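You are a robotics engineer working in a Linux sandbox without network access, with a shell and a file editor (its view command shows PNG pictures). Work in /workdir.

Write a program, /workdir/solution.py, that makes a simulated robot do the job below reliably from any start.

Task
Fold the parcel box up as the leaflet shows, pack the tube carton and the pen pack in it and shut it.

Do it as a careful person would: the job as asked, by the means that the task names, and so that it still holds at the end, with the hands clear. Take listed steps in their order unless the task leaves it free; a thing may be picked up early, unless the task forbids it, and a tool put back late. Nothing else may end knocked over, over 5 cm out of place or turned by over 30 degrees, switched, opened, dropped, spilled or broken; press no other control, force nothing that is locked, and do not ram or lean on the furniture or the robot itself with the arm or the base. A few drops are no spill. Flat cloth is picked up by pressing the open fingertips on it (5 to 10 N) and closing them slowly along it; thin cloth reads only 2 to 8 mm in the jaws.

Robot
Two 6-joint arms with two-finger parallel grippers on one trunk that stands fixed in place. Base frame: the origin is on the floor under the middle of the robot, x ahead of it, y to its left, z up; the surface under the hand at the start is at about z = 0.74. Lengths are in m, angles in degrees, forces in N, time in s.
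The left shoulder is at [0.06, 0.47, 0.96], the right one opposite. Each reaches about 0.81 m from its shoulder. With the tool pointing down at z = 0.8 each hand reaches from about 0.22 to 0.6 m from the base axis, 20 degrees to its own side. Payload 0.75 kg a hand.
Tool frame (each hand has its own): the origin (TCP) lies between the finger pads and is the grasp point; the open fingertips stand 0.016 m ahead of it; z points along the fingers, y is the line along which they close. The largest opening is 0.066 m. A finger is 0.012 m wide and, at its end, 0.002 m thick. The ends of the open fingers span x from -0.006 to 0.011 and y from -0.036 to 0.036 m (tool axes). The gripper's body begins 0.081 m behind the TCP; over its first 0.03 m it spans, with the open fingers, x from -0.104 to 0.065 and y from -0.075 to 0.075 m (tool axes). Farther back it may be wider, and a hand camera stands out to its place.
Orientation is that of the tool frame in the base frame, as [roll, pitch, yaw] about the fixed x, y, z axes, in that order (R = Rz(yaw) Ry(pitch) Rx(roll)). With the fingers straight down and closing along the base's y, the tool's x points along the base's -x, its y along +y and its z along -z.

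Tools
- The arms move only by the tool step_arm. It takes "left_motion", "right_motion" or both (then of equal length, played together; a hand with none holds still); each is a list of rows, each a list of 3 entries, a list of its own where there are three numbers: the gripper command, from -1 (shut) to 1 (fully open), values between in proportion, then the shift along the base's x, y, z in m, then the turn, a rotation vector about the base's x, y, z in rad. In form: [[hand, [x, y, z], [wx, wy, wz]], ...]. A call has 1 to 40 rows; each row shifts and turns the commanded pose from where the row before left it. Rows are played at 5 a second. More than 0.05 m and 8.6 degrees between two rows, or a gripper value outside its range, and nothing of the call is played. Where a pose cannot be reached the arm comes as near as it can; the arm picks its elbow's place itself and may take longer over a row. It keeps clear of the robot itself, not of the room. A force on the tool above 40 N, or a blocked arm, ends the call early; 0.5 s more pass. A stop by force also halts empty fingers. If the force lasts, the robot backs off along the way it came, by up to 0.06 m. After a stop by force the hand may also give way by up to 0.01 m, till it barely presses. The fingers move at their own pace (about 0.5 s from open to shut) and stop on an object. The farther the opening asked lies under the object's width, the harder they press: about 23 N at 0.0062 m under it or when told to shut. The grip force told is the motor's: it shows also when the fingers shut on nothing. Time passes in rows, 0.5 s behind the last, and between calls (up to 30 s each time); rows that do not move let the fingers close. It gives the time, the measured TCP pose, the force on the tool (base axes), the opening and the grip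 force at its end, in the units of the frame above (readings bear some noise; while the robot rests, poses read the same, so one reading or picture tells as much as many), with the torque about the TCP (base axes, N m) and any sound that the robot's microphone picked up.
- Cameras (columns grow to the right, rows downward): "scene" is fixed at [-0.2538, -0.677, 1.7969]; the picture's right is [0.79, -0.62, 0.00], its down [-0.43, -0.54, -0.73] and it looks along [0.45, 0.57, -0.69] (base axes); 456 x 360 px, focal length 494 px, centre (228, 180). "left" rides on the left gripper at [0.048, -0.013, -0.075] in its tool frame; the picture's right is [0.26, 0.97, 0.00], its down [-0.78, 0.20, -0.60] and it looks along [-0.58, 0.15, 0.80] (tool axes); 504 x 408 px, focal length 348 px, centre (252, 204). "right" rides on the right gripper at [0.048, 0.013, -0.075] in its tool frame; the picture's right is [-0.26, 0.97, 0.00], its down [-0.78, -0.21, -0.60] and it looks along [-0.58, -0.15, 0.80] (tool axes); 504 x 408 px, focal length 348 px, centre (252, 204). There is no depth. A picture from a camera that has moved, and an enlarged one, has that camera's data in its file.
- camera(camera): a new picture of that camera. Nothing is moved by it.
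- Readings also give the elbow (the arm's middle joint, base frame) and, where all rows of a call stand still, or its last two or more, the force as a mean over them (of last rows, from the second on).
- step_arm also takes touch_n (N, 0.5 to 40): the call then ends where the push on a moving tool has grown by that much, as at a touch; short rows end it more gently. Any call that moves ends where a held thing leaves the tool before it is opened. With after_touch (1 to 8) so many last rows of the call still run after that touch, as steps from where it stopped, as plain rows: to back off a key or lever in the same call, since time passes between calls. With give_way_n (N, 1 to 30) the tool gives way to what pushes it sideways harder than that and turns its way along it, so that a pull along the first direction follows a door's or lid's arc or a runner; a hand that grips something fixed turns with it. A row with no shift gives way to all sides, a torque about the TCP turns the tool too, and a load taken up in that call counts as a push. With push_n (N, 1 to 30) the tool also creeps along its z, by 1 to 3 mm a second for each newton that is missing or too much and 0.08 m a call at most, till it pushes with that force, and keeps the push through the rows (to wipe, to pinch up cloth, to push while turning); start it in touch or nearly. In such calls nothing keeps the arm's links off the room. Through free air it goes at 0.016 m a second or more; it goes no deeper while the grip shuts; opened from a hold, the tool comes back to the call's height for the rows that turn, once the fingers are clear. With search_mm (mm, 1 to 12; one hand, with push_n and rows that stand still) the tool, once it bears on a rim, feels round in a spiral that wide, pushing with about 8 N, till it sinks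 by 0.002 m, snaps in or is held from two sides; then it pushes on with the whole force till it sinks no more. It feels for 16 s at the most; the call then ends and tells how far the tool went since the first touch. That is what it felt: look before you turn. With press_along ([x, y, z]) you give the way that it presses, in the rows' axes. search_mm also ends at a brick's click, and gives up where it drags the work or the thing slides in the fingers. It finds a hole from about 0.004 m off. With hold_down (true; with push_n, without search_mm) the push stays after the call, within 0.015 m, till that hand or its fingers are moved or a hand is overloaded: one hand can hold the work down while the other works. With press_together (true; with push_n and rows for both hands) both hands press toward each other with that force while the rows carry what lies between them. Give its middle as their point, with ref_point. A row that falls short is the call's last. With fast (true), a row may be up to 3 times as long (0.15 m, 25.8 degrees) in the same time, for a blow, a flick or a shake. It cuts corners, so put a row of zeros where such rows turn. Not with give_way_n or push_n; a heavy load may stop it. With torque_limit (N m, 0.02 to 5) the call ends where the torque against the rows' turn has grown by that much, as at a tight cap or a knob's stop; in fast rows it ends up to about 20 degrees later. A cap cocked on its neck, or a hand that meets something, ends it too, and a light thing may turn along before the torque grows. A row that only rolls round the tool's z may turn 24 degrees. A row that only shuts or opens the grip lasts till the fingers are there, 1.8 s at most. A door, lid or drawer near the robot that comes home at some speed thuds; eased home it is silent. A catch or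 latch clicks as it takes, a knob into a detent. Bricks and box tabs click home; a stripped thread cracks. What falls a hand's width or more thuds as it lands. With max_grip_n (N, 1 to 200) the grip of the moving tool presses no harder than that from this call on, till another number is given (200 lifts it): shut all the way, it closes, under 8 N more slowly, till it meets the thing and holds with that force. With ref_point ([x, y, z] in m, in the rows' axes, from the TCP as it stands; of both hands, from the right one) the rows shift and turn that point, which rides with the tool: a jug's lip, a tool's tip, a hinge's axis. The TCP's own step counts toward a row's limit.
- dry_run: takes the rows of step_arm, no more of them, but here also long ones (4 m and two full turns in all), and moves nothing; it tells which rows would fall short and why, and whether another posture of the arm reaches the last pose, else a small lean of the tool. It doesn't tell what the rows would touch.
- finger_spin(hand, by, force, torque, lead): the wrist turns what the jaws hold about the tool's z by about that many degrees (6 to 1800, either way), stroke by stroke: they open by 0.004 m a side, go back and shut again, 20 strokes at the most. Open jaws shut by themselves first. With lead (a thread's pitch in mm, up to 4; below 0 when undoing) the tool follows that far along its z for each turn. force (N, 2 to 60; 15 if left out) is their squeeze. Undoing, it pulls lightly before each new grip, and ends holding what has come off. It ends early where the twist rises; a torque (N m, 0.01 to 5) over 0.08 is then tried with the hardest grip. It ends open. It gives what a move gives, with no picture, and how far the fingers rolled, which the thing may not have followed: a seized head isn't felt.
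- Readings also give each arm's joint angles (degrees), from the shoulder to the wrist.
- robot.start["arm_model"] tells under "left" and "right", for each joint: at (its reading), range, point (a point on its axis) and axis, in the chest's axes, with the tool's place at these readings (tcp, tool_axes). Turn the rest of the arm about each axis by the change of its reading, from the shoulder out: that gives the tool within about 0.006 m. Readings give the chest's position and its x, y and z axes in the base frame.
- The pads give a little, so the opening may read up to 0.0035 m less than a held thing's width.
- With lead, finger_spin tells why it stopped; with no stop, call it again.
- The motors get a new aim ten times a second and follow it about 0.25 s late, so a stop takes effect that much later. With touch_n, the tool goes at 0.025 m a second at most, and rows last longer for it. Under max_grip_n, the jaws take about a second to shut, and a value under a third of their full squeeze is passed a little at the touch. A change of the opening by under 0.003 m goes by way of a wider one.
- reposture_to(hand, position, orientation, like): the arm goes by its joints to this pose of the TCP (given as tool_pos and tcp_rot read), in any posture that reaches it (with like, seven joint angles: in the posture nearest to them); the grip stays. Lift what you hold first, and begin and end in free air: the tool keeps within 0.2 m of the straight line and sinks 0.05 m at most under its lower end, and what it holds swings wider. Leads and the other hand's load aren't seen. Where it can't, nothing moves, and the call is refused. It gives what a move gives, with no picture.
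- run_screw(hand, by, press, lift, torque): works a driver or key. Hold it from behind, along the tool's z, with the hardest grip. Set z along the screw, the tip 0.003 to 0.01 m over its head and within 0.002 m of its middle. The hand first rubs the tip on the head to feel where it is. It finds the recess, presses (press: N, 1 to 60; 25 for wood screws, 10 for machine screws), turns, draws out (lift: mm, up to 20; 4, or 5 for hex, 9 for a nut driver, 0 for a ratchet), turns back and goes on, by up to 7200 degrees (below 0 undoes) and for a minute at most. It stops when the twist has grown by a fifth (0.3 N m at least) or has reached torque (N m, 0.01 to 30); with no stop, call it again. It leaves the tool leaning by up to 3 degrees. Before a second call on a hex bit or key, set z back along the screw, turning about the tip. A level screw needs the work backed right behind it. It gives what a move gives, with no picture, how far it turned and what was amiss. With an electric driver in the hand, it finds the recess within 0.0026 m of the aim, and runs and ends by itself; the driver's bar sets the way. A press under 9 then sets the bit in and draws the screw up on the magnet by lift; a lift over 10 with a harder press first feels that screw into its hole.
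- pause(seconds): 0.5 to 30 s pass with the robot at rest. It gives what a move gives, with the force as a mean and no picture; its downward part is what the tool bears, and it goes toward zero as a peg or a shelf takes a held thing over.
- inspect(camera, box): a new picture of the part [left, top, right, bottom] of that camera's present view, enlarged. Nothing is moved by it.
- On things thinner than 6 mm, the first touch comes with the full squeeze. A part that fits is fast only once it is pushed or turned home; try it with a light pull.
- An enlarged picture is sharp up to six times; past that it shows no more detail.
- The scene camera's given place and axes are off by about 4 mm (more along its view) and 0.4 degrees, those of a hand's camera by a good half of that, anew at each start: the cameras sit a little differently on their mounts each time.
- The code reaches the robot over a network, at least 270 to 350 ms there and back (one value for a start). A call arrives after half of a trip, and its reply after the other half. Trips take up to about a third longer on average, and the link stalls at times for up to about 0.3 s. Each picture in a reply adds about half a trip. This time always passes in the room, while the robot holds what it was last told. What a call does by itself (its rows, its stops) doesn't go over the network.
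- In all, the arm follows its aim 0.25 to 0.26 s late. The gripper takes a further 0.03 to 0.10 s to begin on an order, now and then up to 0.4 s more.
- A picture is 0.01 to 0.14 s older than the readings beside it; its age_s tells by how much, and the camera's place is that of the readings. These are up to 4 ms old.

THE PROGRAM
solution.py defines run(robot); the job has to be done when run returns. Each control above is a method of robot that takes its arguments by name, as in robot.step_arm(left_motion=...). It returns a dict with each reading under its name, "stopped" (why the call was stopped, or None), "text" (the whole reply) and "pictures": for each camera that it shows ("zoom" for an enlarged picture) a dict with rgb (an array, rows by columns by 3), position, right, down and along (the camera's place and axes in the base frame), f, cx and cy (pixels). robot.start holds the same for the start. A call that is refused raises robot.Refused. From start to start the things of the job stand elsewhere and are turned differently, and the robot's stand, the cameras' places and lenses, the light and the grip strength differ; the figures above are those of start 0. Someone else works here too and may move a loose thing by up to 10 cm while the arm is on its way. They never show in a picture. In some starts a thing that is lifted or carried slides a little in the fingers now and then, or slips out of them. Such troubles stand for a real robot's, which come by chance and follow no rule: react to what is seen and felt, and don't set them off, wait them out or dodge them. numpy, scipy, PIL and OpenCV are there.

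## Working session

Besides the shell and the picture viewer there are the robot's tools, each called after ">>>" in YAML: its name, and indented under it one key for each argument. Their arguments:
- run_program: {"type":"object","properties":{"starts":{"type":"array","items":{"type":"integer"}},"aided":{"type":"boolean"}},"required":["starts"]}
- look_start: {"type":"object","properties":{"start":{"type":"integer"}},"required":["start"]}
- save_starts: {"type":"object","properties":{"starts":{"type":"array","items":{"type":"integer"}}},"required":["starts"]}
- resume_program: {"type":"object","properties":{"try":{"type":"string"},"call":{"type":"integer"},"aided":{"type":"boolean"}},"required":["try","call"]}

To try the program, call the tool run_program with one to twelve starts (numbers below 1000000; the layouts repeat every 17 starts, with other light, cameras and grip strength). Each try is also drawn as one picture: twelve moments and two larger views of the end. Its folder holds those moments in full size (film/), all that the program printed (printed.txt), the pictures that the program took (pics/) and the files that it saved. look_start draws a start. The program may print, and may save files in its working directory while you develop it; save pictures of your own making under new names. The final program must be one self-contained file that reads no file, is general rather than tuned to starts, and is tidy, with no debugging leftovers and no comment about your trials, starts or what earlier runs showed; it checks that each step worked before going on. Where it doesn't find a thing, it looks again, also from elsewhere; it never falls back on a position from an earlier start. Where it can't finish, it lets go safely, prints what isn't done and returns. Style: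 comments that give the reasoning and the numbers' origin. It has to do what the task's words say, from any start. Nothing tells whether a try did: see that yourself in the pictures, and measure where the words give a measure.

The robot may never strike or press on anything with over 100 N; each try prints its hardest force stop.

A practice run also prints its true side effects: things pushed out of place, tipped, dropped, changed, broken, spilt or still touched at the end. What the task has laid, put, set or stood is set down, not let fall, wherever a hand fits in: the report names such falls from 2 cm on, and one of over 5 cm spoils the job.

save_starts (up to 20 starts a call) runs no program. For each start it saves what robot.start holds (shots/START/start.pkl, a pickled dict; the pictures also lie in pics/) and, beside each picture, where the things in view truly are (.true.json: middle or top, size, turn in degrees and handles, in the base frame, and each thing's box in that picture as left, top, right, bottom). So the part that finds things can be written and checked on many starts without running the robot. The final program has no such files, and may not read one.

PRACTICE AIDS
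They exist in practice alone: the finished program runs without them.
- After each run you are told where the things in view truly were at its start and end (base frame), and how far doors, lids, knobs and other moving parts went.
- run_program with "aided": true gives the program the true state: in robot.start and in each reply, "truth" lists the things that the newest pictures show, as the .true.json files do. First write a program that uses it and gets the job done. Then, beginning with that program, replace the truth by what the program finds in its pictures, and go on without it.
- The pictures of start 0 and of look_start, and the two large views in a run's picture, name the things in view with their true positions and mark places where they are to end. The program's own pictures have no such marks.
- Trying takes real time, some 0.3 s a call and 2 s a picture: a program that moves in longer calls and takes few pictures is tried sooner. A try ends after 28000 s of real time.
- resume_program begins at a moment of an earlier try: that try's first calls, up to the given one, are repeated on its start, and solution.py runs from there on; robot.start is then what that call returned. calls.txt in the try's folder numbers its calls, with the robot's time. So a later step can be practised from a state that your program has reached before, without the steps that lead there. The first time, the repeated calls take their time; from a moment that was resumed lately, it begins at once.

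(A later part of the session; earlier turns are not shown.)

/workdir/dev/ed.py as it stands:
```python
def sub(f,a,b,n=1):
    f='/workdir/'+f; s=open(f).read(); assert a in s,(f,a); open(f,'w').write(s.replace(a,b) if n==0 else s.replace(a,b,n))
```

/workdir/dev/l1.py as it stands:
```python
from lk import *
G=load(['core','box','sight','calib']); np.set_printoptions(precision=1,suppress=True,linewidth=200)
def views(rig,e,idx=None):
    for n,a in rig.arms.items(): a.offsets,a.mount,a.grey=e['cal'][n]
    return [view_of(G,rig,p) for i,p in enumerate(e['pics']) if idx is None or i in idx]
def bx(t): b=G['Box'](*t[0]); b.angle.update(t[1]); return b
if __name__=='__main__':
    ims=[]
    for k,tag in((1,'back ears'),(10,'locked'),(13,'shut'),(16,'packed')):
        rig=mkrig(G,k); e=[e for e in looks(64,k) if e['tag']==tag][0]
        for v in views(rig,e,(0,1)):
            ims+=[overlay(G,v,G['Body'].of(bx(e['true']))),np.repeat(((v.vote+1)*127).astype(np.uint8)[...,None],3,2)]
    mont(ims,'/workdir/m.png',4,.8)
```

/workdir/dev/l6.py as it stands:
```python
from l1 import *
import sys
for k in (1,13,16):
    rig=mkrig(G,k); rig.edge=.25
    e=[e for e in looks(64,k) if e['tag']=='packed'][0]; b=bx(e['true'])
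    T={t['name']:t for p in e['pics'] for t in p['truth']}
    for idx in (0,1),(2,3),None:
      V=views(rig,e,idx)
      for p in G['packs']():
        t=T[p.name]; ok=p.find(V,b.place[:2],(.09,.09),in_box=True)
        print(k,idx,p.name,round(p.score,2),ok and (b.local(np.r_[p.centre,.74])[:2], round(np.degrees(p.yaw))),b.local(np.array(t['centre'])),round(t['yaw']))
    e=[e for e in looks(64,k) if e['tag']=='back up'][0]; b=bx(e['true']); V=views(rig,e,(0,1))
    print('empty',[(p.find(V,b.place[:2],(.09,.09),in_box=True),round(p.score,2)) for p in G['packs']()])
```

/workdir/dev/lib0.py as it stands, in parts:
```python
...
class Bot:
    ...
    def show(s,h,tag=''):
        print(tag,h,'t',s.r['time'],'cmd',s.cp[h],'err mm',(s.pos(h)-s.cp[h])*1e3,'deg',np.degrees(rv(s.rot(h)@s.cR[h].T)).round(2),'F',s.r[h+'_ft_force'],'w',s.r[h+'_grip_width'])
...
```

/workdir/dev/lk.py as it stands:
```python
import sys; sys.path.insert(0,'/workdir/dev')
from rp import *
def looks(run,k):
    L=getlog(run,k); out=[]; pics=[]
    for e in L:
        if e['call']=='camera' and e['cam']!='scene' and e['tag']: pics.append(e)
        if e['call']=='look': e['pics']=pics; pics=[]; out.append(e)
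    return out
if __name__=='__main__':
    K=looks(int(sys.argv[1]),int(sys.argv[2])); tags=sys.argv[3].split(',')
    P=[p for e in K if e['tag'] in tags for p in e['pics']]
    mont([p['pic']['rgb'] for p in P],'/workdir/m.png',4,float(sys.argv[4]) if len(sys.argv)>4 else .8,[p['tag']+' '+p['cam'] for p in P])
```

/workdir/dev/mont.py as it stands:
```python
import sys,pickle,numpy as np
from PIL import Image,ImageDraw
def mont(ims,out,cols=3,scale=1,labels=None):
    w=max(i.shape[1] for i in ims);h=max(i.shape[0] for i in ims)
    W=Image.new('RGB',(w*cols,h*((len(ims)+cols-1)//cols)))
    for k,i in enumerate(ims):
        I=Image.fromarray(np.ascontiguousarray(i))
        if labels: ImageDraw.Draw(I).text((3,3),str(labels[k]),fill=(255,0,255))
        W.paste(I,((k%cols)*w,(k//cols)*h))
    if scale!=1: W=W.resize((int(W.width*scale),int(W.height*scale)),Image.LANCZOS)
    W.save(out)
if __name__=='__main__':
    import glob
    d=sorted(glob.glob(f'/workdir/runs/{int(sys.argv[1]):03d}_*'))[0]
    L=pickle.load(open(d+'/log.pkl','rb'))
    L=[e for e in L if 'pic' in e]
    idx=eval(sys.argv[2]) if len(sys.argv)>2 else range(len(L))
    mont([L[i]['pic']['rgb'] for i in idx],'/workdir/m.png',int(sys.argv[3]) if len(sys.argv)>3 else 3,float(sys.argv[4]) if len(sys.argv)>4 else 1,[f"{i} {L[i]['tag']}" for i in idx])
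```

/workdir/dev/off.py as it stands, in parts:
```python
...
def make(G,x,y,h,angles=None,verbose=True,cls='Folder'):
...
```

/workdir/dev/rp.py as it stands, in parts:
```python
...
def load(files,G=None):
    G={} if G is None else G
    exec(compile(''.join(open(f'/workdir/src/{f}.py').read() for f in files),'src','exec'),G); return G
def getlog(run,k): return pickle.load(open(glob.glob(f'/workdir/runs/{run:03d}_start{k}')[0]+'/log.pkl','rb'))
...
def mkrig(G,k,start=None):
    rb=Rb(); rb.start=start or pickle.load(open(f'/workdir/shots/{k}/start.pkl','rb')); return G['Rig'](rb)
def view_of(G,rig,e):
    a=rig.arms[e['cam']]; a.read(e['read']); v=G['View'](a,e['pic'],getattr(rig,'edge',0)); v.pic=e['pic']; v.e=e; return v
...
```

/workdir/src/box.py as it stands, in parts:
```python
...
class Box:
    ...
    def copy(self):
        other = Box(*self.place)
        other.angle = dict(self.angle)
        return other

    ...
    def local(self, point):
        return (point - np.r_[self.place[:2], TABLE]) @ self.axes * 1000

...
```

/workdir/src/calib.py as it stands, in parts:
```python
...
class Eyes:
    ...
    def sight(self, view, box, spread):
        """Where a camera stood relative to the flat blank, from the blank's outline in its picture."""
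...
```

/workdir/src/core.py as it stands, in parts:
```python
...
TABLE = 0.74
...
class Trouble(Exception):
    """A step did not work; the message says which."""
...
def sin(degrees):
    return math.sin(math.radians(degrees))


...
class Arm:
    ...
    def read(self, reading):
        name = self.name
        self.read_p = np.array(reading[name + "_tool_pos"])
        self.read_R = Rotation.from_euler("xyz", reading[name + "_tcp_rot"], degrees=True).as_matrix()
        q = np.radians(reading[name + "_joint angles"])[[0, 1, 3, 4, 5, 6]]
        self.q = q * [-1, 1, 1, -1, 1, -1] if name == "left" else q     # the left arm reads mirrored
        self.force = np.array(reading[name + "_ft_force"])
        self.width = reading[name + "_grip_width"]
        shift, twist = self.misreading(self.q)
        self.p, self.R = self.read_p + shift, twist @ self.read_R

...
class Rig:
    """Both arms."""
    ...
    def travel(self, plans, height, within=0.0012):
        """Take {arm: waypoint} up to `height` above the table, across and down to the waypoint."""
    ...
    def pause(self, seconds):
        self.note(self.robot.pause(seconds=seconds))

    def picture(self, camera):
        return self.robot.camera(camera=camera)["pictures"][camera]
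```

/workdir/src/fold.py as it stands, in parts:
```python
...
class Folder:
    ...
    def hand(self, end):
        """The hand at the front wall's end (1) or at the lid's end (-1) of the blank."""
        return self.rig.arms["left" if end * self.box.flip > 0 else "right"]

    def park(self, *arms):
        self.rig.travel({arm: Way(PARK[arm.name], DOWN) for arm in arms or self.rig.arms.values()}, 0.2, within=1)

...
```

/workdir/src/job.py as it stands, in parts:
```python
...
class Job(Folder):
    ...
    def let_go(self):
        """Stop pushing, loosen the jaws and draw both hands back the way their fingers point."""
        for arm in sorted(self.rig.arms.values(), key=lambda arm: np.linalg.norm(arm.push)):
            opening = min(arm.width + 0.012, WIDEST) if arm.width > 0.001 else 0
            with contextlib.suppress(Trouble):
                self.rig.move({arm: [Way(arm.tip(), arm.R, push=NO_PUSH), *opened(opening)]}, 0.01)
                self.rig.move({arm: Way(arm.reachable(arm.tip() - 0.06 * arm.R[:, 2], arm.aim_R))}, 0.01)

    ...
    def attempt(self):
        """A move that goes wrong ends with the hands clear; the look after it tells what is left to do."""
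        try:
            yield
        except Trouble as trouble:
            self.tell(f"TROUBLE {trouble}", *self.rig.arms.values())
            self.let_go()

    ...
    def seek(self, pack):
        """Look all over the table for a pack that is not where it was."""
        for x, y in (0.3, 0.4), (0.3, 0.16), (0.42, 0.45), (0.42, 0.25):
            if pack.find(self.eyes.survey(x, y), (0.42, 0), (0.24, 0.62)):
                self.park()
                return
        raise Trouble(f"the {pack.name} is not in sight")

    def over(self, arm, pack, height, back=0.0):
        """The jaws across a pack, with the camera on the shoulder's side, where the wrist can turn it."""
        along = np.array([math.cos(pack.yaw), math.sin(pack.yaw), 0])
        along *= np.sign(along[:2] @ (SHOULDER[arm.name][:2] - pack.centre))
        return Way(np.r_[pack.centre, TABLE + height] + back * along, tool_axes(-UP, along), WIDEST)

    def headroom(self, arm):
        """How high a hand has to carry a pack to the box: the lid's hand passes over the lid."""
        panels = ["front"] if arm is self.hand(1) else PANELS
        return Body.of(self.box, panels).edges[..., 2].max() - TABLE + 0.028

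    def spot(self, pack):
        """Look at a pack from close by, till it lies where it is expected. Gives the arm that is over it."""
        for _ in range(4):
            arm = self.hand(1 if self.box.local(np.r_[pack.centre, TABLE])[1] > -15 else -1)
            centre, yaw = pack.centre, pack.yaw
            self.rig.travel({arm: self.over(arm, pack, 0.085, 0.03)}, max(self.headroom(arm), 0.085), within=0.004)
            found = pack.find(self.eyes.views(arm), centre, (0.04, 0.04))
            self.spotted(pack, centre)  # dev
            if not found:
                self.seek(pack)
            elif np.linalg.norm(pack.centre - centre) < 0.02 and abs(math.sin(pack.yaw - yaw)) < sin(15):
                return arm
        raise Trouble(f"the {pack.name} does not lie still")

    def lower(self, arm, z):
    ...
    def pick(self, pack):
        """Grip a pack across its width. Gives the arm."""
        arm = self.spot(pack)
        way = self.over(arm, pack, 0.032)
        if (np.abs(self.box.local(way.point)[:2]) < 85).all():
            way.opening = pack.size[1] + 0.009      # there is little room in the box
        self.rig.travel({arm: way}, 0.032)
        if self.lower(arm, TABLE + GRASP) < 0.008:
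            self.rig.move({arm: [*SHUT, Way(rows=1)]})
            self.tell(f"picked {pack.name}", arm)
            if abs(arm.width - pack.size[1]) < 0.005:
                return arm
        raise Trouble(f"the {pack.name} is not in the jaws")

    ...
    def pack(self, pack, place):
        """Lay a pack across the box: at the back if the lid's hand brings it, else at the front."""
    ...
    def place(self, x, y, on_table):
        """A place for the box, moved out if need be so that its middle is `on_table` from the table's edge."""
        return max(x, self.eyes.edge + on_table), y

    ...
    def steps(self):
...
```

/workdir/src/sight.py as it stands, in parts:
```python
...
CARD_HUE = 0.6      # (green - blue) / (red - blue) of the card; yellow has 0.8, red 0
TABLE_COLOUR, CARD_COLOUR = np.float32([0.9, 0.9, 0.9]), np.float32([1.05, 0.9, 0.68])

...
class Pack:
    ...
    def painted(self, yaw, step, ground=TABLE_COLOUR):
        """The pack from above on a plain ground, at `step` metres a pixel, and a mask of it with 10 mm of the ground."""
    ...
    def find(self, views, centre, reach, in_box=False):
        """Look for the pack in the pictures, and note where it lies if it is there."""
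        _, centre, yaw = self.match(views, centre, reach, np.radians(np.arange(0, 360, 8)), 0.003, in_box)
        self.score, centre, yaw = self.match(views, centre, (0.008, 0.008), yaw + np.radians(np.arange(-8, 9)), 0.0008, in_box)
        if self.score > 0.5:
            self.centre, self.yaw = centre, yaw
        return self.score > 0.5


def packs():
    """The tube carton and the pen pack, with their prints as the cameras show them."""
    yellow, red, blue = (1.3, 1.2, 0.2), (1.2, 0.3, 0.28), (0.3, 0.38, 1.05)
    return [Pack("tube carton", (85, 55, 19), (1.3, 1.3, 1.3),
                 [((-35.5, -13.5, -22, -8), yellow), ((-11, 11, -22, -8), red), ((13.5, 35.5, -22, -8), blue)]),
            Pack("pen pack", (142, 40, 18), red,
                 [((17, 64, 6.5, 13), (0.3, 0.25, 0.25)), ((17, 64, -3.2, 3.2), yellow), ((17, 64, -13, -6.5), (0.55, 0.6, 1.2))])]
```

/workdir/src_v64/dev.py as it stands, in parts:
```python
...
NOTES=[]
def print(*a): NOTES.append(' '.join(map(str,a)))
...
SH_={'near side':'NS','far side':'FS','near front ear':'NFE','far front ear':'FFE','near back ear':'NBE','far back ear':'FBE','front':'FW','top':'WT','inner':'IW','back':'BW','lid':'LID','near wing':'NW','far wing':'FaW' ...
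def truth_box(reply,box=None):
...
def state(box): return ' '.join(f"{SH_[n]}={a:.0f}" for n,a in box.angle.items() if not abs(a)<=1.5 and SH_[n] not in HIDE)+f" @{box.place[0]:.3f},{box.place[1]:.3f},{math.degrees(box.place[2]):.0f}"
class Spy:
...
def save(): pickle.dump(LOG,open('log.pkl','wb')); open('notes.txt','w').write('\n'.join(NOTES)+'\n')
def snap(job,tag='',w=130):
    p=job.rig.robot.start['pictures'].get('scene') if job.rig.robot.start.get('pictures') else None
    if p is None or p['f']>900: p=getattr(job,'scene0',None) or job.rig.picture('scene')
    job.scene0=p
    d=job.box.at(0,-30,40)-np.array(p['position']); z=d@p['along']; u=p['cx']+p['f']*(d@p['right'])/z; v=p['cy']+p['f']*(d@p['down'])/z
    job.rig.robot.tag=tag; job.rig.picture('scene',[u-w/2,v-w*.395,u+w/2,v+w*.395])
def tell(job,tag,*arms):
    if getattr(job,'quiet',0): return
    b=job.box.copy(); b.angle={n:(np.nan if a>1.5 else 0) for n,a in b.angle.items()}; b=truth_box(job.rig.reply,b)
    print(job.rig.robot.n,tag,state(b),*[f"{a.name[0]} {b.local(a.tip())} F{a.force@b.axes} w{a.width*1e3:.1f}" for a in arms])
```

```bash
cd /workdir/dev; cat > l7.py <<'E'
from l1 import *
ims=[]
for k in (1,16):
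    rig=mkrig(G,k); rig.edge=.25
    e=[e for e in looks(64,k) if e['tag']=='packed'][0]; b=bx(e['true'])
    V=views(rig,e)
    xs=b.place[0]+np.arange(-.11,.11,.0007); ys=b.place[1]+np.arange(-.11,.11,.0007)
    for v in V:
        rgb,o=G['from_above'](v,xs,ys,.0206); ims.append((np.clip(np.nan_to_num(rgb*o[...,None])/1.4,0,1)*255).astype(np.uint8))
    p=G['packs']()[1]; t=p.painted(0,.0007,G['CARD_COLOUR'])[0]; im=np.zeros_like(ims[-1]); im[:len(t),:len(t)]=np.clip(t/1.4,0,1)*255; ims.append(im)
mont(ims,'/workdir/m.png',5,1)
E
python3 l7.py
```

```text
(no output)
```

View /workdir/m.png

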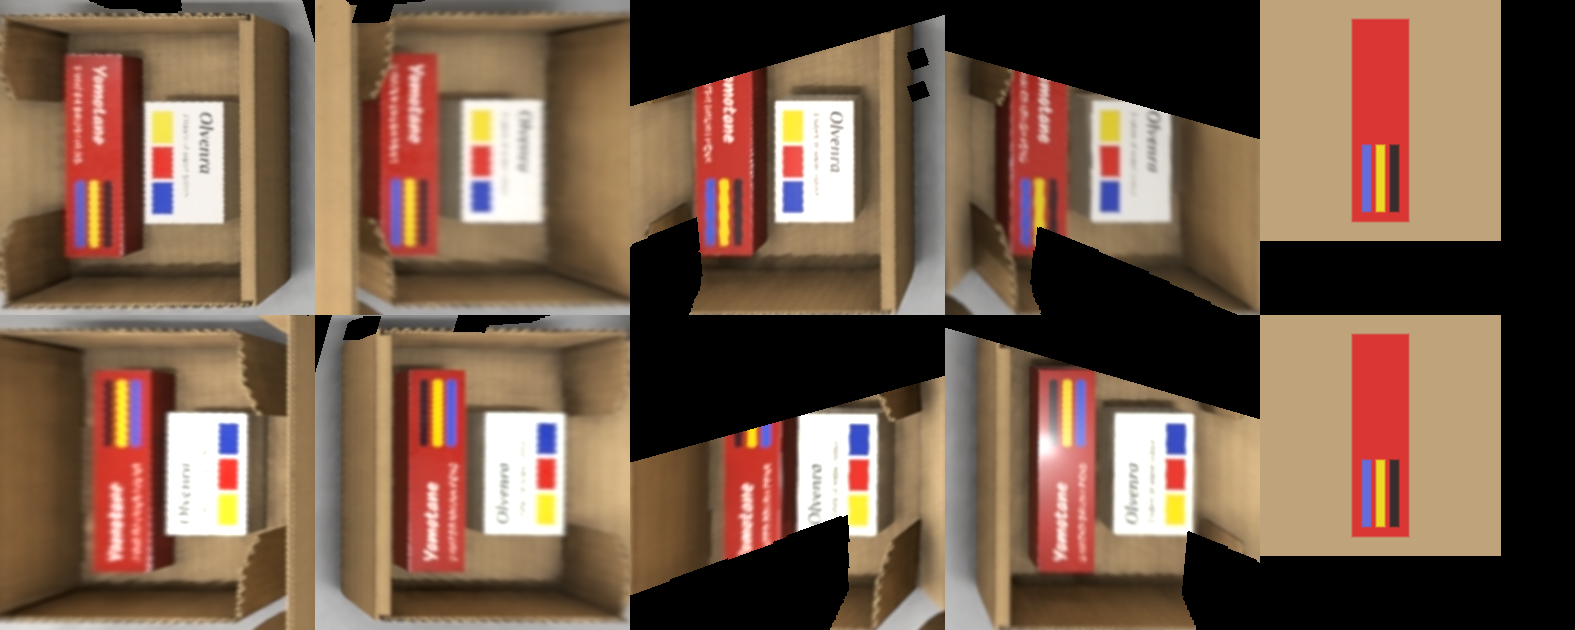

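```bash
cd /workdir; python3 - <<'E'
import sys; sys.path.insert(0,'dev')
from ed import sub
f='src/sight.py'
sub(f,'np.float32([1.05, 0.9, 0.68])','np.float32([0.82, 0.68, 0.49])')
sub(f,'''((17, 64, -13, -6.5), (0.55, 0.6, 1.2))])]''','''((17, 64, -13, -6.5), (0.55, 0.6, 1.2)),
                  ((-62, -7, 0, 8), (1.25, 0.75, 0.7)), ((-62, 5, -12, -8), (1.22, 0.55, 0.5))])]''')
sub(f,'''        if self.score > 0.5:
            self.centre, self.yaw = centre, yaw
        return self.score > 0.5''','''        # Other things score up to 0.3 in the box and up to 0.45 round the table.
        found = self.score > (0.42 if in_box else 0.52)
        if found:
            self.centre, self.yaw = centre, yaw
        return found''')
E
cd dev; python3 l6.py | cut -c1-60; cat rp.py | head -40
```

```text
1 (0, 1) tube carton 0.92 (array([ 3. , 19.6]), 0) [ 1.5 19.
1 (0, 1) pen pack 0.79 (array([ -1.4, -44.2]), 0) [ -2.5 -43
1 (2, 3) tube carton 0.91 (array([ 2.2, 19.6]), 0) [ 1.5 19.
1 (2, 3) pen pack 0.74 (array([ -2.2, -45. ]), 1) [ -2.5 -43
1 None tube carton 0.92 (array([ 3. , 19.6]), 0) [ 1.5 19.8 
1 None pen pack 0.8 (array([ -2.2, -44.2]), 0) [ -2.5 -43.2 
empty [(np.False_, np.float32(0.32)), (np.False_, np.float32
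13 (0, 1) tube carton 0.92 (array([ 1.9, 19.4]), 179) [-1.4 
13 (0, 1) pen pack 0.79 (array([  2.4, -45.6]), 180) [ -0.2 
13 (2, 3) tube carton 0.89 (array([ 1.9, 19.6]), 179) [-1.4 
13 (2, 3) pen pack 0.74 (array([  3. , -45.6]), 180) [ -0.2 
13 None tube carton 0.92 (array([ 1.9, 19.4]), 179) [-1.4 22
13 None pen pack 0.8 (array([  2.4, -45.6]), 180) [ -0.2 -42
empty [(np.False_, np.float32(0.32)), (np.False_, np.float32
16 (0, 1) tube carton 0.93 (array([  0.2, -35.2]), 179) [  0
16 (0, 1) pen pack 0.8 (array([-1. , 24.6]), 180) [-1.1 26.4
16 (2, 3) tube carton 0.92 (array([  0.2, -35.2]), 179) [  0
16 (2, 3) pen pack 0.7 (array([-1.2, 24.6]), 180) [-1.1 26.4
16 None tube carton 0.93 (array([  0.2, -35.2]), 179) [  0.8
16 None pen pack 0.78 (array([-1.2, 24.6]), 180) [-1.1 26.4 
empty [(np.False_, np.float32(0.3)), (np.False_, np.float32(
"""replay helpers: load src files and a run's log"""
import sys,pickle,glob,numpy as np,time
sys.path.insert(0,'/workdir/dev')
from mont import mont
def load(files,G=None):
    G={} if G is None else G
    exec(compile(''.join(open(f'/workdir/src/{f}.py').read() for f in files),'src','exec'),G); return G
def getlog(run,k): return pickle.load(open(glob.glob(f'/workdir/runs/{run:03d}_start{k}')[0]+'/log.pkl','rb'))
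class Rb: pass
def mkrig(G,k,start=None):
    rb=Rb(); rb.start=start or pickle.load(open(f'/workdir/shots/{k}/start.pkl','rb')); return G['Rig'](rb)
def view_of(G,rig,e):
    a=rig.arms[e['cam']]; a.read(e['read']); v=G['View'](a,e['pic'],getattr(rig,'edge',0)); v.pic=e['pic']; v.e=e; return v
def known(L):
    K={}
    for e in L:
        for t in e['truth'] or []: K[t['name']]=t
    return K
def overlay(G,v,body,pose=None,feature=None,im=None,reach=4):
    import cv2
    pose=pose or v.pose(); im=v.pic['rgb'].copy() if im is None else im
    w,n,f=G['find_edges'](v,pose,body,v.tint if feature is None else feature,reach)
    q=v.project(body.edges[:,:,0][w].mean(0),pose); m=(q*n).sum(1)-f
    for p,d in zip(q,m): cv2.circle(im,(int(round(p[0])),int(round(p[1]))),1,(0,200,0) if abs(d)<1.5 else (255,0,255),-1)
    return im
def calibrated(G,k,run=63):
    L=getlog(run,k); rig=mkrig(G,k); C,pl=pickle.load(open('/workdir/cal63.pkl','rb'))[k]
    for n,a in rig.arms.items(): a.offsets,a.mount,a.grey=C[n]
    return L,rig,[view_of(G,rig,e) for e in L if 'pic' in e],pl
```

```bash
cd /workdir/dev; cat > l8.py <<'E'
from l1 import *
for k in (1,4,10,13,15,16):
    L=getlog(64,k); rig=mkrig(G,k); rig.edge=.2
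    e=[e for e in L if e['call']=='look']
    if e:
        for n,a in rig.arms.items(): a.offsets,a.mount,a.grey=e[0]['cal'][n]
    else:
        C,pl=pickle.load(open('/workdir/cal63.pkl','rb'))[k]
        for n,a in rig.arms.items(): a.offsets,a.mount,a.grey=C[n]
    P=[e for e in L if e['call']=='camera' and e['cam']!='scene']
    V=[view_of(G,rig,p) for p in P[:4]]; T={t['name']:t for p in P[:4] for t in p['truth']}
    out=[]
    for p in G['packs']():
        t0=time.time(); ok=p.find(V,(.42,0),(.24,.62)); s=p.score; c=np.array(T[p.name]['centre'][:2]); err=(p.centre-c)*1e3 if ok else None; dt=time.time()-t0
        p.find(V,(.42,-np.sign(c[1])*.22),(.24,.4)); out.append(f"{p.name} {s:.2f} err {err} false {p.score:.2f} {dt:.1f}s")
    print(k,out)
    # close looks
    i0=[i for i,p in enumerate(P) if p['tag']][0]
    for e in P[17:i0]:
        T={t['name']:t for t in e['truth']}
        for p in G['packs']():
            if p.name in T and np.linalg.norm(np.array(T[p.name]['centre'][:2])-e['read'][e['cam']+'_tool_pos'][:2])<.06:
                c=np.array(T[p.name]['centre'][:2]); p.find([view_of(G,rig,e)],c,(.04,.04)); print('   close',p.name,round(p.score,2),(p.centre-c)*1e3)
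E
python3 l8.py
```

```text
1 ['tube carton 0.91 err [ 0.6 -0.8] false 0.37 1.9s', 'pen pack 0.75 err [ 1.4 -1.2] false 0.34 2.3s']
   close tube carton 0.93 [ 0.8 -0.8]
   close pen pack 0.8 [ 2.2 -0.6]
4 ['tube carton 0.92 err [ 2.2 -1.2] false 0.36 1.8s', 'pen pack 0.54 err [-0.6 -1.2] false 0.35 2.2s']
   close pen pack 0.58 [-1.4 -1.4]
10 ['tube carton 0.93 err [-1.6 -2. ] false 0.38 1.9s', 'pen pack 0.82 err [-4. -2.] false 0.38 2.4s']
   close pen pack 0.61 [-3.  -1.4]
   close pen pack 0.66 [-5.2 -3. ]
   close pen pack 0.67 [-3.8 -0.8]
13 ['tube carton 0.62 err [ 5.2 -2.8] false 0.39 1.9s', 'pen pack 0.75 err [ 0. -4.] false 0.34 2.3s']
   close tube carton 0.85 [ 3.8 -3. ]
   close pen pack 0.74 [ 0.6 -3. ]
15 ['tube carton 0.92 err [ 7.8 -0.2] false 0.38 1.9s', 'pen pack 0.82 err [2.6 0.4] false 0.35 2.5s']
   close tube carton 0.77 [7.4 0. ]
   close pen pack 0.77 [3.8 1.4]
16 ['tube carton 0.87 err [-1.6  1.2] false 0.38 2.0s', 'pen pack 0.86 err [2. 2.] false 0.39 2.5s']
   close tube carton 0.85 [-1.6  1.4]
```

```bash
cd /workdir/dev; cat > l7.py <<'E'
from l1 import *
ims=[]
for k in (4,10,13):
    L=getlog(64,k); rig=mkrig(G,k); rig.edge=.2
    C,pl=pickle.load(open('/workdir/cal63.pkl','rb'))[k]
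    for n,a in rig.arms.items(): a.offsets,a.mount,a.grey=C[n]
    P=[e for e in L if e['call']=='camera' and e['cam']!='scene']
    for e in (P[1],P[18],P[19]) if k!=13 else (P[0],P[2],P[18]):
        ims.append(e['pic']['rgb'])
mont(ims,'/workdir/m.png',3,1)
E
python3 l7.py
```

```text
(no output)
```

View /workdir/m.png

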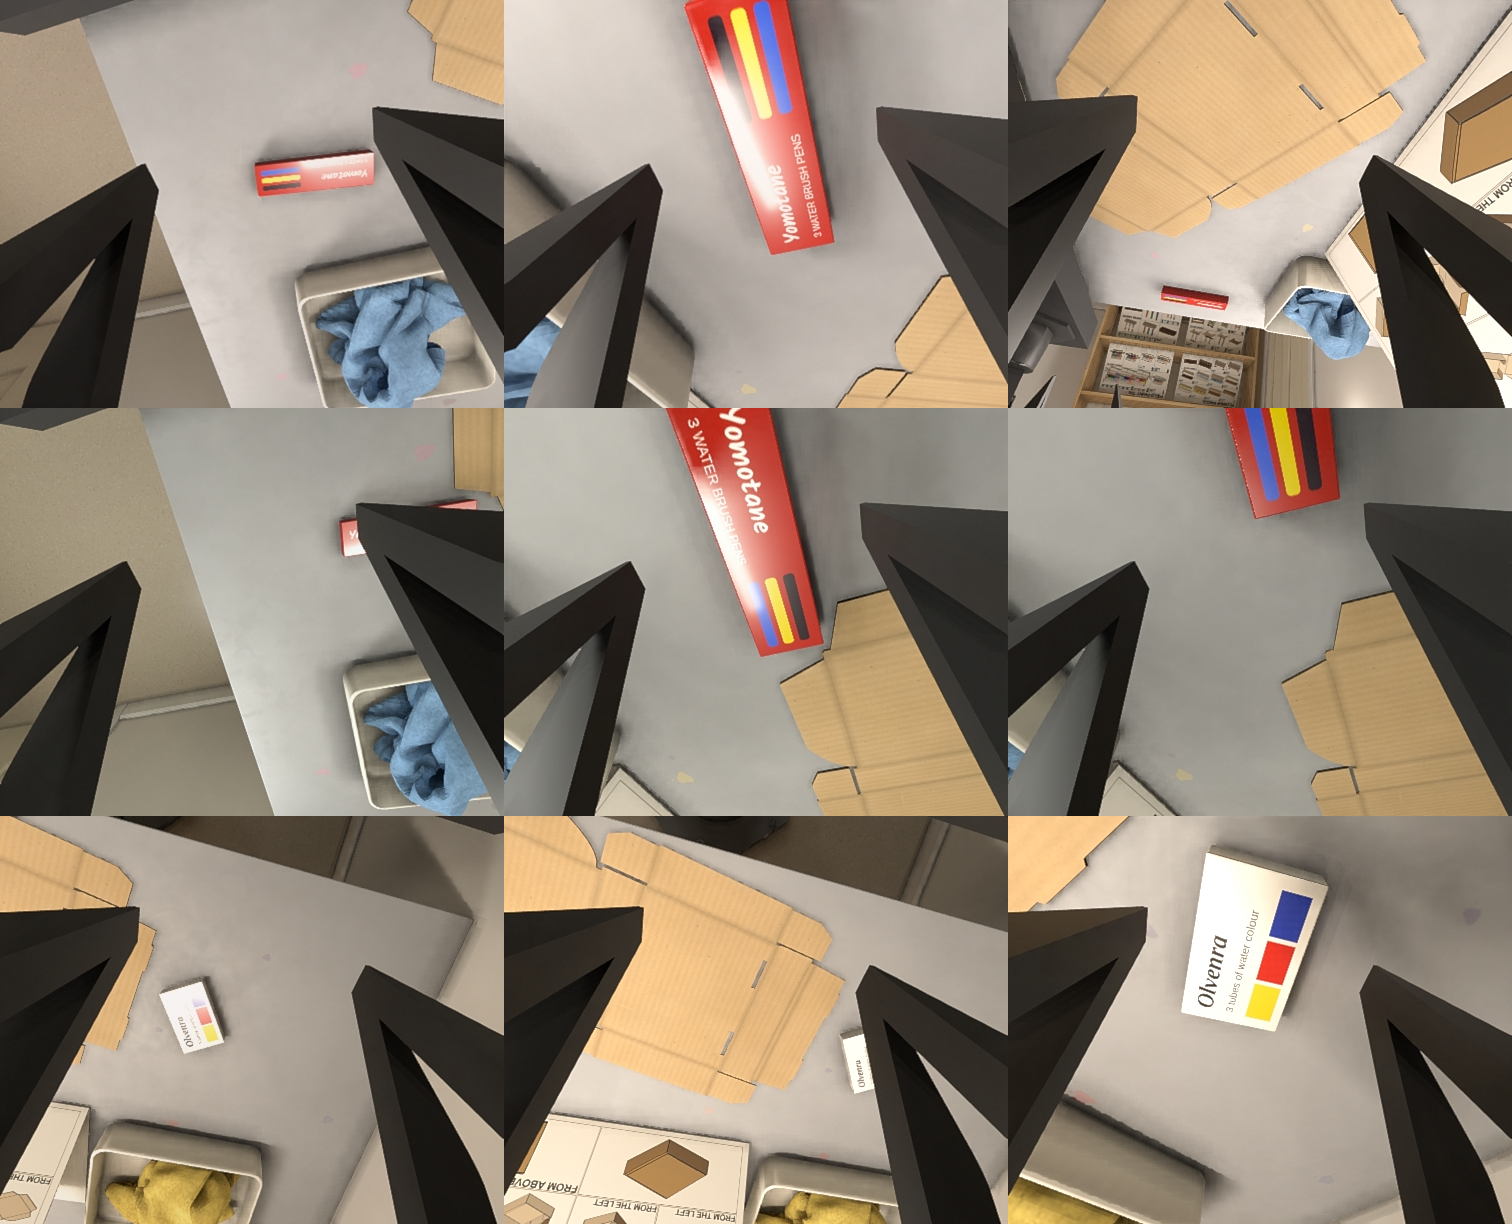

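```bash
cd /workdir; python3 - <<'E'
import sys; sys.path.insert(0,'dev')
from ed import sub
f='src/sight.py'
sub(f,'''        # Other things score up to 0.3 in the box and up to 0.45 round the table.
        found = self.score > (0.42 if in_box else 0.52)
''','''        found = self.score > 0.46       # other things score up to 0.4, a pack under glare from 0.5 on
''')
from rp import *
for k in (1,4,10,13,15,16):
  L=getlog(64,k); last={}
  for e in L:
    for t in e['truth'] or []:
        if t['name'] in('pen pack','tube carton'):
            c=np.array(t['centre'])
            if t['name'] in last and np.linalg.norm(c-last[t['name']])>.01:
                r=e['read']; a='left' if c[1]>0 else 'right'
                if r[a+'_grip_width']>.06 or r[a+'_grip_width']<.01: print(k,e['n'],r['time'],t['name'],last[t['name']],c,t['yaw'],r[a+'_tool_pos'],r[a+'_grip_width'])
            last[t['name']]=c
L=getlog(64,10)
for e in L[45:75]:
    if 'read' in e: print(e['n'],e['call'],e['read']['time'],e['read']['right_tool_pos'],e['read']['right_grip_width'],[(t['centre'],t['yaw']) for t in e['truth'] or [] if t['name']=='pen pack'])
E
cat runs/064_start10/printed.txt | tail -5; ls runs/064_start10
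```

```text
1 43 95.4 tube carton [0.39  0.417 0.765] [0.393 0.417 0.749] -1.0 [0.3918, 0.4175, 0.7626] 0.0662
1 53 117.2 pen pack [ 0.39  -0.41   0.765] [ 0.394 -0.411  0.749] -1.0 [0.3912, -0.4124, 0.7628] 0.0601
4 45 102.5 pen pack [ 0.389 -0.41   0.765] [ 0.392 -0.409  0.749] -180.0 [0.3913, -0.408, 0.7607] 0.0603
10 37 81.7 pen pack [ 0.376 -0.247  0.749] [ 0.35  -0.332  0.749] 84.0 [0.3726, -0.2458, 0.7884] 0.0661
10 55 124.3 pen pack [ 0.39  -0.407  0.763] [ 0.392 -0.407  0.749] -1.0 [0.395, -0.4086, 0.7608] 0.0601
13 42 87.3 tube carton [0.388 0.419 0.764] [0.384 0.42  0.749] -179.0 [0.3831, 0.4201, 0.7602] 0.0661
13 51 107.2 pen pack [ 0.392 -0.409  0.764] [ 0.394 -0.41   0.749] 180.0 [0.3912, -0.4088, 0.7619] 0.0601
13 434 1069.7 tube carton [0.384 0.42  0.749] [0.363 0.355 0.749] -179.0 [0.3842, 0.4198, 0.7883] 0.0658
13 482 1196.0 tube carton [0.39  0.065 0.752] [0.39  0.079 0.752] 179.0 [0.3842, 0.1061, 0.7971] 0.0
13 482 1196.0 pen pack [ 0.39  -0.002  0.752] [0.39  0.012 0.752] 179.0 [0.3842, 0.1061, 0.7971] 0.0
15 43 91.7 tube carton [0.384 0.417 0.767] [0.385 0.418 0.749] 0.0 [0.3833, 0.4206, 0.7612] 0.066
16 43 90.8 tube carton [0.393 0.416 0.765] [0.395 0.417 0.749] -180.0 [0.3927, 0.4168, 0.7613] 0.0662
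16 443 1092.6 tube carton [0.394 0.417 0.75 ] [ 0.39  -0.012  0.801] 180.0 [0.3268, -0.1996, 1.0005] 0.0661
16 446 1098.8 tube carton [ 0.393 -0.015  0.806] [ 0.392 -0.013  0.752] 179.0 [0.3269, -0.1995, 1.0005] 0.0661
46 step_arm 104.6 [0.3394, -0.3609, 0.8421] 0.0657 [([0.35, -0.332, 0.749], 84.0)]
47 step_arm 105.8 [0.3424, -0.3619, 0.8408] 0.0657 [([0.35, -0.332, 0.749], 84.0)]
48 camera 105.8 [0.3424, -0.3619, 0.8408] 0.0657 [([0.35, -0.332, 0.749], 84.0)]
49 step_arm 108.3 [0.3509, -0.3311, 0.7887] 0.0657 [([0.35, -0.332, 0.749], 84.0)]
50 step_arm 109.5 [0.3484, -0.3311, 0.7892] 0.0657 [([0.35, -0.332, 0.749], 84.0)]
51 step_arm 110.8 [0.3482, -0.3302, 0.7878] 0.0657 [([0.35, -0.332, 0.749], 84.0)]
52 step_arm 114.0 [0.3484, -0.3297, 0.7619] 0.0384 [([0.348, -0.331, 0.749], 84.0)]
53 step_arm 120.4 [0.3905, -0.4055, 0.7757] 0.0384 [([0.389, -0.405, 0.763], -1.0)]
54 step_arm 121.6 [0.3918, -0.4077, 0.7763] 0.0384 [([0.39, -0.407, 0.763], -1.0)]
55 step_arm 124.3 [0.395, -0.4086, 0.7608] 0.0601 [([0.392, -0.407, 0.749], -1.0)]
56 step_arm 126.3 [0.3941, -0.4076, 0.8325] 0.0601 [([0.392, -0.407, 0.749], -1.0)]
57 step_arm 133.3 [0.2687, -0.1208, 0.9967] 0.0659 [([0.392, -0.407, 0.749], -1.0)]
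58 step_arm 134.6 [0.2681, -0.1201, 0.9953] 0.0659 [([0.392, -0.407, 0.749], -1.0)]
59 camera 134.6 [0.2681, -0.1201, 0.9953] 0.0659 [([0.392, -0.407, 0.749], -1.0)]
60 camera 134.6 [0.2681, -0.1201, 0.9953] 0.0659 [([0.392, -0.407, 0.749], -1.0)]
61 camera 134.6 [0.2681, -0.1201, 0.9953] 0.0659 [([0.392, -0.407, 0.749], -1.0)]
62 pause 137.3 [0.2678, -0.1203, 0.9953] 0.0659 [([0.392, -0.407, 0.749], -1.0)]
63 step_arm 143.0 [0.2675, -0.1208, 0.9956] 0.0659 [([0.392, -0.407, 0.749], -1.0)]
64 step_arm 144.2 [0.2674, -0.1208, 0.9956] 0.0659 [([0.392, -0.407, 0.749], -1.0)]
65 step_arm 145.4 [0.2673, -0.1209, 0.9956] 0.0659 [([0.392, -0.407, 0.749], -1.0)]
66 step_arm 147.7 [0.2672, -0.1209, 0.9958] 0.0659 [([0.392, -0.407, 0.749], -1.0)]
67 step_arm 152.9 [0.2671, -0.121, 0.996] 0.0659 [([0.392, -0.407, 0.749], -1.0)]
68 step_arm 154.7 [0.267, -0.1211, 0.9961] 0.0659 [([0.392, -0.407, 0.749], -1.0)]
69 step_arm 160.4 [0.3882, -0.206, 0.9952] 0.0659 [([0.392, -0.407, 0.749], -1.0)]
70 step_arm 161.6 [0.3884, -0.2059, 0.9953] 0.0659 [([0.392, -0.407, 0.749], -1.0)]
71 camera 161.6 [0.3884, -0.2059, 0.9953] 0.0659 [([0.392, -0.407, 0.749], -1.0)]
72 camera 161.6 [0.3884, -0.2059, 0.9953] 0.0659 [([0.392, -0.407, 0.749], -1.0)]
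73 camera 161.6 [0.3884, -0.2059, 0.9953] 0.0659 [([0.392, -0.407, 0.749], -1.0)]
74 pause 164.3 [0.3886, -0.2057, 0.9955] 0.0659 [([0.392, -0.407, 0.749], -1.0)]
~~~~~~~^^^^^^^^^^^^^^^^^^^^^^^
  File "solution.py", line 311, in settle
    raise Trouble(f"the {arm.name} hand met something on its way")
<run_path>.Trouble: the right hand met something on its way

calls.txt
film
film.png
log.pkl
notes.txt
pics
printed.txt
solution.py
```

```bash
cd /workdir; python3 - <<'E'
import sys; sys.path.insert(0,'dev')
from ed import sub
f='src/job.py'
sub(f,'''    def spot(self, pack):
        """Look at a pack from close by, till it lies where it is expected. Gives the arm that is over it."""
        for _ in range(4):
            arm = self.hand(1 if self.box.local(np.r_[pack.centre, TABLE])[1] > -15 else -1)
            centre, yaw = pack.centre, pack.yaw
            self.rig.travel({arm: self.over(arm, pack, 0.085, 0.03)}, max(self.headroom(arm), 0.085), within=0.004)
            found = pack.find(self.eyes.views(arm), centre, (0.04, 0.04))
            self.spotted(pack, centre)  # dev
            if not found:
                self.seek(pack)
            elif np.linalg.norm(pack.centre - centre) < 0.02 and abs(math.sin(pack.yaw - yaw)) < sin(15):
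                return arm
        raise Trouble(f"the {pack.name} does not lie still")
''','''    def in_box(self, pack):
        return self.box.angle["front"] > 80 and (np.abs(self.box.local(np.r_[pack.centre, TABLE])[:2]) < 85).all()

    def glance(self, arm, pack):
        """Look at a pack under the hand. Tells whether it is in sight, and whether it lies as expected."""
        centre, yaw = pack.centre, pack.yaw
        found = pack.find(self.eyes.views(arm), centre, (0.04, 0.04), self.in_box(pack))
        self.spotted(pack, centre)  # dev
        return found, found and np.linalg.norm(pack.centre - centre) < 0.012 and abs(math.sin(pack.yaw - yaw)) < sin(12)

    def spot(self, pack):
        """Look at a pack from close by, till it lies where it is expected. Gives the arm that is over it."""
        for _ in range(4):
            arm = self.hand(1 if self.box.local(np.r_[pack.centre, TABLE])[1] > -15 else -1)
            self.rig.travel({arm: self.over(arm, pack, 0.085, 0.03)}, max(self.headroom(arm), 0.085), within=0.004)
            found, in_place = self.glance(arm, pack)
            if in_place:
                return arm
            if not found:
                self.seek(pack)
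        raise Trouble(f"the {pack.name} does not lie still")
''')
sub(f,'''        arm = self.spot(pack)
        way = self.over(arm, pack, 0.032)
        if (np.abs(self.box.local(way.point)[:2]) < 85).all():
            way.opening = pack.size[1] + 0.009      # there is little room in the box
        self.rig.travel({arm: way}, 0.032)
''','''        for _ in range(2):
            arm = self.spot(pack)
            way = self.over(arm, pack, 0.032)
            if self.in_box(pack):
                way.opening = pack.size[1] + 0.009      # there is little room beside it
            self.rig.travel({arm: way}, 0.032)
            if all(self.glance(arm, pack)):     # it may have been moved while the hand came down
                break
''')
E
cat > src/x1.py <<'E'

class DevJob(Job):
    shift=None
    def tell(s,tag,*a): tell(s,tag,*a)
    def true(s): 
        t=truth_box({'truth':list(KNOWN.values())},s.box.copy()); t.place[2]=(t.place[2]+np.pi)%(2*np.pi)-np.pi; return t
    def seen(s,fit,least):
        rig=s.rig; t=s.true(); b=fit.box
        LOG.append(dict(call='look',tag=s.stage,truth=None,guess=(s.box.place.copy(),dict(s.box.angle)),true=(t.place.copy(),dict(t.angle)),fit=(b.place.copy(),dict(b.angle)),edge=s.eyes.edge,cal={n:(a.offsets,a.mount,a.grey) for n,a in rig.arms.items()}))
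        bad={SH_[n]:round(b.angle[n]) for n in b.angle if n in least or (abs(b.angle[n]-t.angle[n])>7 and n not in('top','inner'))}
        print(f"== {rig.robot.n} t={rig.reply['time']:.0f} {s.stage}:",state(t),'moved',(b.place-s.box.place)*[1e3,1e3,57.3],'err',(b.place-t.place)*[1e3,1e3,57.3],f"sh {fit.share:.2f}",bad)
    def spotted(s,pack,centre):
        t=KNOWN.get(pack.name,{}); print(s.rig.robot.n,'glance',pack.name,f"{pack.score:.2f}",(pack.centre-centre)*1e3,'true',t.get('centre'),t.get('yaw'),'err',(pack.centre-t.get('centre',[0,0])[:2])*1e3)
    def viewpoints(s):
        s.rig.robot.tag=s.stage
        yield from super().viewpoints()
    def look(s,*a,**k):
        try: return super().look(*a,**k)
        finally: s.rig.robot.tag=''
def run(robot):
    spy=Spy(robot); rig=Rig(spy); spy.rig=rig; J=DevJob(rig); end='ALL DONE'
    try:
        for name,step in J.steps():
            J.stage=name; step()
            if name=='finding the things': print('edge',J.eyes.edge)
    except Exception as e: print(traceback.format_exc()); end=f'FAILED in {name}: {e}'
    try:
        J.let_go() if end!='ALL DONE' else 0
        J.park(); rig.pause(10); rig.picture('scene'); print('END',state(J.true()))
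    except Exception: print(traceback.format_exc())
    save(); builtins.print(end,'|',NOTES[-1][-200:])
E
python3 - <<'E'
import sys; sys.path.insert(0,'/workdir/dev')
from ed import sub
s=open('/workdir/src/dev.py').read()
a=s.index('def snap(job'); b=s.index('def tell(job')
open('/workdir/src/dev.py','w').write(s[:a]+s[b:])
E
cat > dev/t.py <<'E'
"""offline reach/clearance of the whole flow: python3 t.py '[(x,y,heading,edge,dx,dy,dh)]' [v]"""
import sys; sys.path.insert(0,'/workdir/dev')
from off import *
import pickle
G=load(['core','box','sight','calib','fold','job']); G['print']=lambda *a:None
st=pickle.load(open('/workdir/shots/1/start.pkl','rb'))
Job=G['Job']; mode=sys.argv[2] if len(sys.argv)>2 else ''
for x,y,h,edge,dx,dy,dh in eval(sys.argv[1]):
    def Mk(rig,box): j=Job(rig); j.box=box; return j
    G['Mk']=Mk; J=make(G,x,y,np.float64(h),cls='Mk',verbose='q' not in mode); rig=J.rig; J.eyes.edge=edge; show=J.tell; J.tell=lambda tag,*a:print(J.stage,tag) if 'TROUBLE' in tag else None
    for n,a in rig.arms.items():
        r=G['Arm'](n,st); a.camera_p,a.camera_R=r.camera_p,r.camera_R
    rig.reply={'text':''}; J.eyes.views=lambda *a:[]
    def look(least=None,chains=None):
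        show(J.stage[:10]+' '+','.join(least or {})[:9])
        vp=J.viewpoints(); next(vp)
        if '2' in mode: next(vp)
        if 'v' in mode: show('   look')
        return True
    J.look=look
    def bring(x,y,old=J.bring):
        goal=np.array([x+dx,(y+dy)*J.box.flip,(np.pi/2+dh)*J.box.flip])
        if np.abs(J.box.place-goal).max()>1e-6:
            with J.attempt(): (J.slide if J.box.angle['front']>80 else J.drag)(goal)
            J.box.place=goal; look()
    J.bring=bring
    for p,c,yw in zip(J.packs,((.35,.33),(.44,-.35)),(-1.1,.8)):
        p.centre=np.array(c); p.yaw=yw; p.score=1; p.find=lambda *a,**k:True
    J.spotted=lambda *a:None
    J.eyes.start_up=lambda:(J.box,[])
    def pick(pack,old=J.pick):
        mv=rig.move
        def m(plans,*a):
            mv(plans,*a)
            for arm in plans:
                if arm.opening==0: arm.width=pack.size[1]
        rig.move=m; return old(pack)
    J.pick=pick
    seat=J.seat_tabs
    def seat_tabs(f): seat(f); rig.clicks+=2
    J.seat_tabs=seat_tabs
    print(x,y,h,edge,dx,dy,dh)
    for name,step in J.steps():
        J.stage=name
        try: step()
        except G['Trouble'] as e: print('TROUBLE',name,e)
    J.park(); show('park')
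E
cd dev; time python3 t.py "[(.424,.027,82,.25,0,0,0)]" v | cut -c1-260
```

```text
0.424 0.027 82 0.25 0 0 0
finding th       t=48 gap=605 low=69 reach=0.399 qm=38 q4=31 plat=93 {}
   look          t=56 gap=324 low=178 reach=0.465 qm=49 q4=51 plat=159 {}
raising th       t=66 gap=94 low=70 reach=0.555 qm=14 q4=46 plat=148 {}
   look          t=73 gap=96 low=119 reach=0.567 qm=23 q4=54 plat=167 {}
raising th near side t=152 gap=18 low=24 reach=0.570 qm=5 q4=26 plat=22 {'L near front ear': (0, 0), 'L near side': (0, 0)}
   look          t=158 gap=45 low=62 reach=0.536 qm=19 q4=38 plat=112 {}
raising th       t=169 gap=96 low=70 reach=0.537 qm=18 q4=43 plat=114 {}
   look          t=176 gap=96 low=119 reach=0.541 qm=28 q4=50 plat=125 {}
raising th far side t=255 gap=21 low=24 reach=0.585 qm=5 q4=24 plat=84 {'L far front ear': (0, 0), 'L far side': (0, 0)}
   look          t=265 gap=53 low=62 reach=0.578 qm=23 q4=26 plat=85 {}
turning in near fron t=320 gap=21 low=29 reach=0.523 qm=20 q4=28 plat=22 {'L near front ear': (0, 0), 'L near side': (6, 24), 'L far front ear': (0, 0), 'L far side': (6, 24)}
   look          t=326 gap=73 low=66 reach=0.525 qm=32 q4=29 plat=115 {}
turning in near back t=382 gap=24 low=29 reach=0.566 qm=12 q4=30 plat=22 {'R near back ear': (0, 0), 'R near side': (3, 24), 'R far back ear': (0, 0), 'R far side': (3, 24)}
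   look          t=390 gap=73 low=66 reach=0.568 qm=25 q4=31 plat=115 {}
locking th top   t=432 gap=12 low=24 reach=0.559 qm=6 q4=32 plat=20 {'R near side': (0, 0)}
   look          t=438 gap=36 low=62 reach=0.574 qm=11 q4=34 plat=115 {}
locking th front t=510 gap=16 low=13 reach=0.492 qm=23 q4=27 plat=114 {'L inner': (0, 4), 'L front': (0, 0), 'L top': (0, 32)}
   look          t=517 gap=74 low=113 reach=0.525 qm=34 q4=33 plat=132 {}
folding th       t=543 gap=256 low=88 reach=0.511 qm=28 q4=46 plat=80 {'L front': (0, 4), 'L top': (0, 24), 'L inner': (0, 4), 'L near front ear': (5, 0), 'L far front ear': (5, 0)}
   look          t=549 gap=212 low=164 reach=0.496 qm=47 q4=57 plat=186 {}
folding th back  t=584 gap=115 low=26 reach=0.491 qm=29 q4=41 plat=159 {'L front': (0, 4), 'L top': (0, 24), 'L inner': (0, 4)}
   look          t=591 gap=201 low=62 reach=0.504 qm=33 q4=48 plat=161 {}
folding th near wing t=628 gap=13 low=20 reach=0.528 qm=17 q4=28 plat=28 {'R near wing': (0, 0), 'L lid': (0, 4), 'R flap': (0, 36), 'R lid': (0, 0)}
   look          t=635 gap=87 low=107 reach=0.551 qm=23 q4=36 plat=79 {}
folding th       t=646 gap=258 low=88 reach=0.424 qm=38 q4=41 plat=116 {'L front': (0, 4), 'L top': (0, 24), 'L inner': (0, 4), 'L far front ear': (0, 8)}
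   look          t=652 gap=212 low=164 reach=0.482 qm=52 q4=54 plat=150 {}
folding th far wing t=688 gap=2 low=20 reach=0.543 qm=14 q4=38 plat=149 {'R far wing': (0, 0), 'L lid': (0, 4), 'R flap': (0, 36), 'R lid': (0, 0)}
   look          t=695 gap=86 low=107 reach=0.565 qm=20 q4=48 plat=157 {}
folding th flap  t=725 gap=28 low=25 reach=0.522 qm=18 q4=35 plat=114 {'L lid': (0, 4), 'R flap': (0, 0), 'R lid': (0, 0)}
   look          t=732 gap=76 low=107 reach=0.545 qm=24 q4=40 plat=124 {}
folding th       t=744 gap=150 low=88 reach=0.488 qm=28 q4=41 plat=116 {'L front': (0, 4), 'L top': (0, 24), 'L inner': (0, 4)}
   look          t=750 gap=154 low=164 reach=0.521 qm=36 q4=65 plat=174 {}
folding th back  t=782 gap=75 low=27 reach=0.474 qm=26 q4=32 plat=42 {'L top': (3, 44), 'L inner': (4, 44), 'L near side': (0, 0), 'R lid': (0, 16), 'R flap': (0, 32)}
   look          t=787 gap=326 low=132 reach=0.425 qm=41 q4=40 plat=90 {}
packing          t=825 gap=348 low=69 reach=0.585 qm=8 q4=33 plat=140 {}
   look          t=831 gap=256 low=158 reach=0.585 qm=16 q4=69 plat=168 {}
packing          t=867 gap=348 low=69 reach=0.532 qm=19 q4=33 plat=140 {'L top': (5, 44), 'L inner': (4, 40)}
   look          t=873 gap=319 low=158 reach=0.562 qm=27 q4=69 plat=167 {}
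shutting t back,lid t=942 gap=29 low=42 reach=0.493 qm=26 q4=32 plat=42 {'L top': (3, 44), 'L inner': (4, 44), 'L near side': (0, 0), 'R lid': (0, 20), 'L flap': (0, 0), 'L lid': (0, 4), 'R back': (0, 0)}
   look          t=949 gap=133 low=91 reach=0.508 qm=38 q4=37 plat=151 {}
park             t=955 gap=348 low=295 reach=0.420 qm=44 q4=70 plat=163 {}
real	0m23.282s
user	0m23.268s
sys	0m0.078s
```

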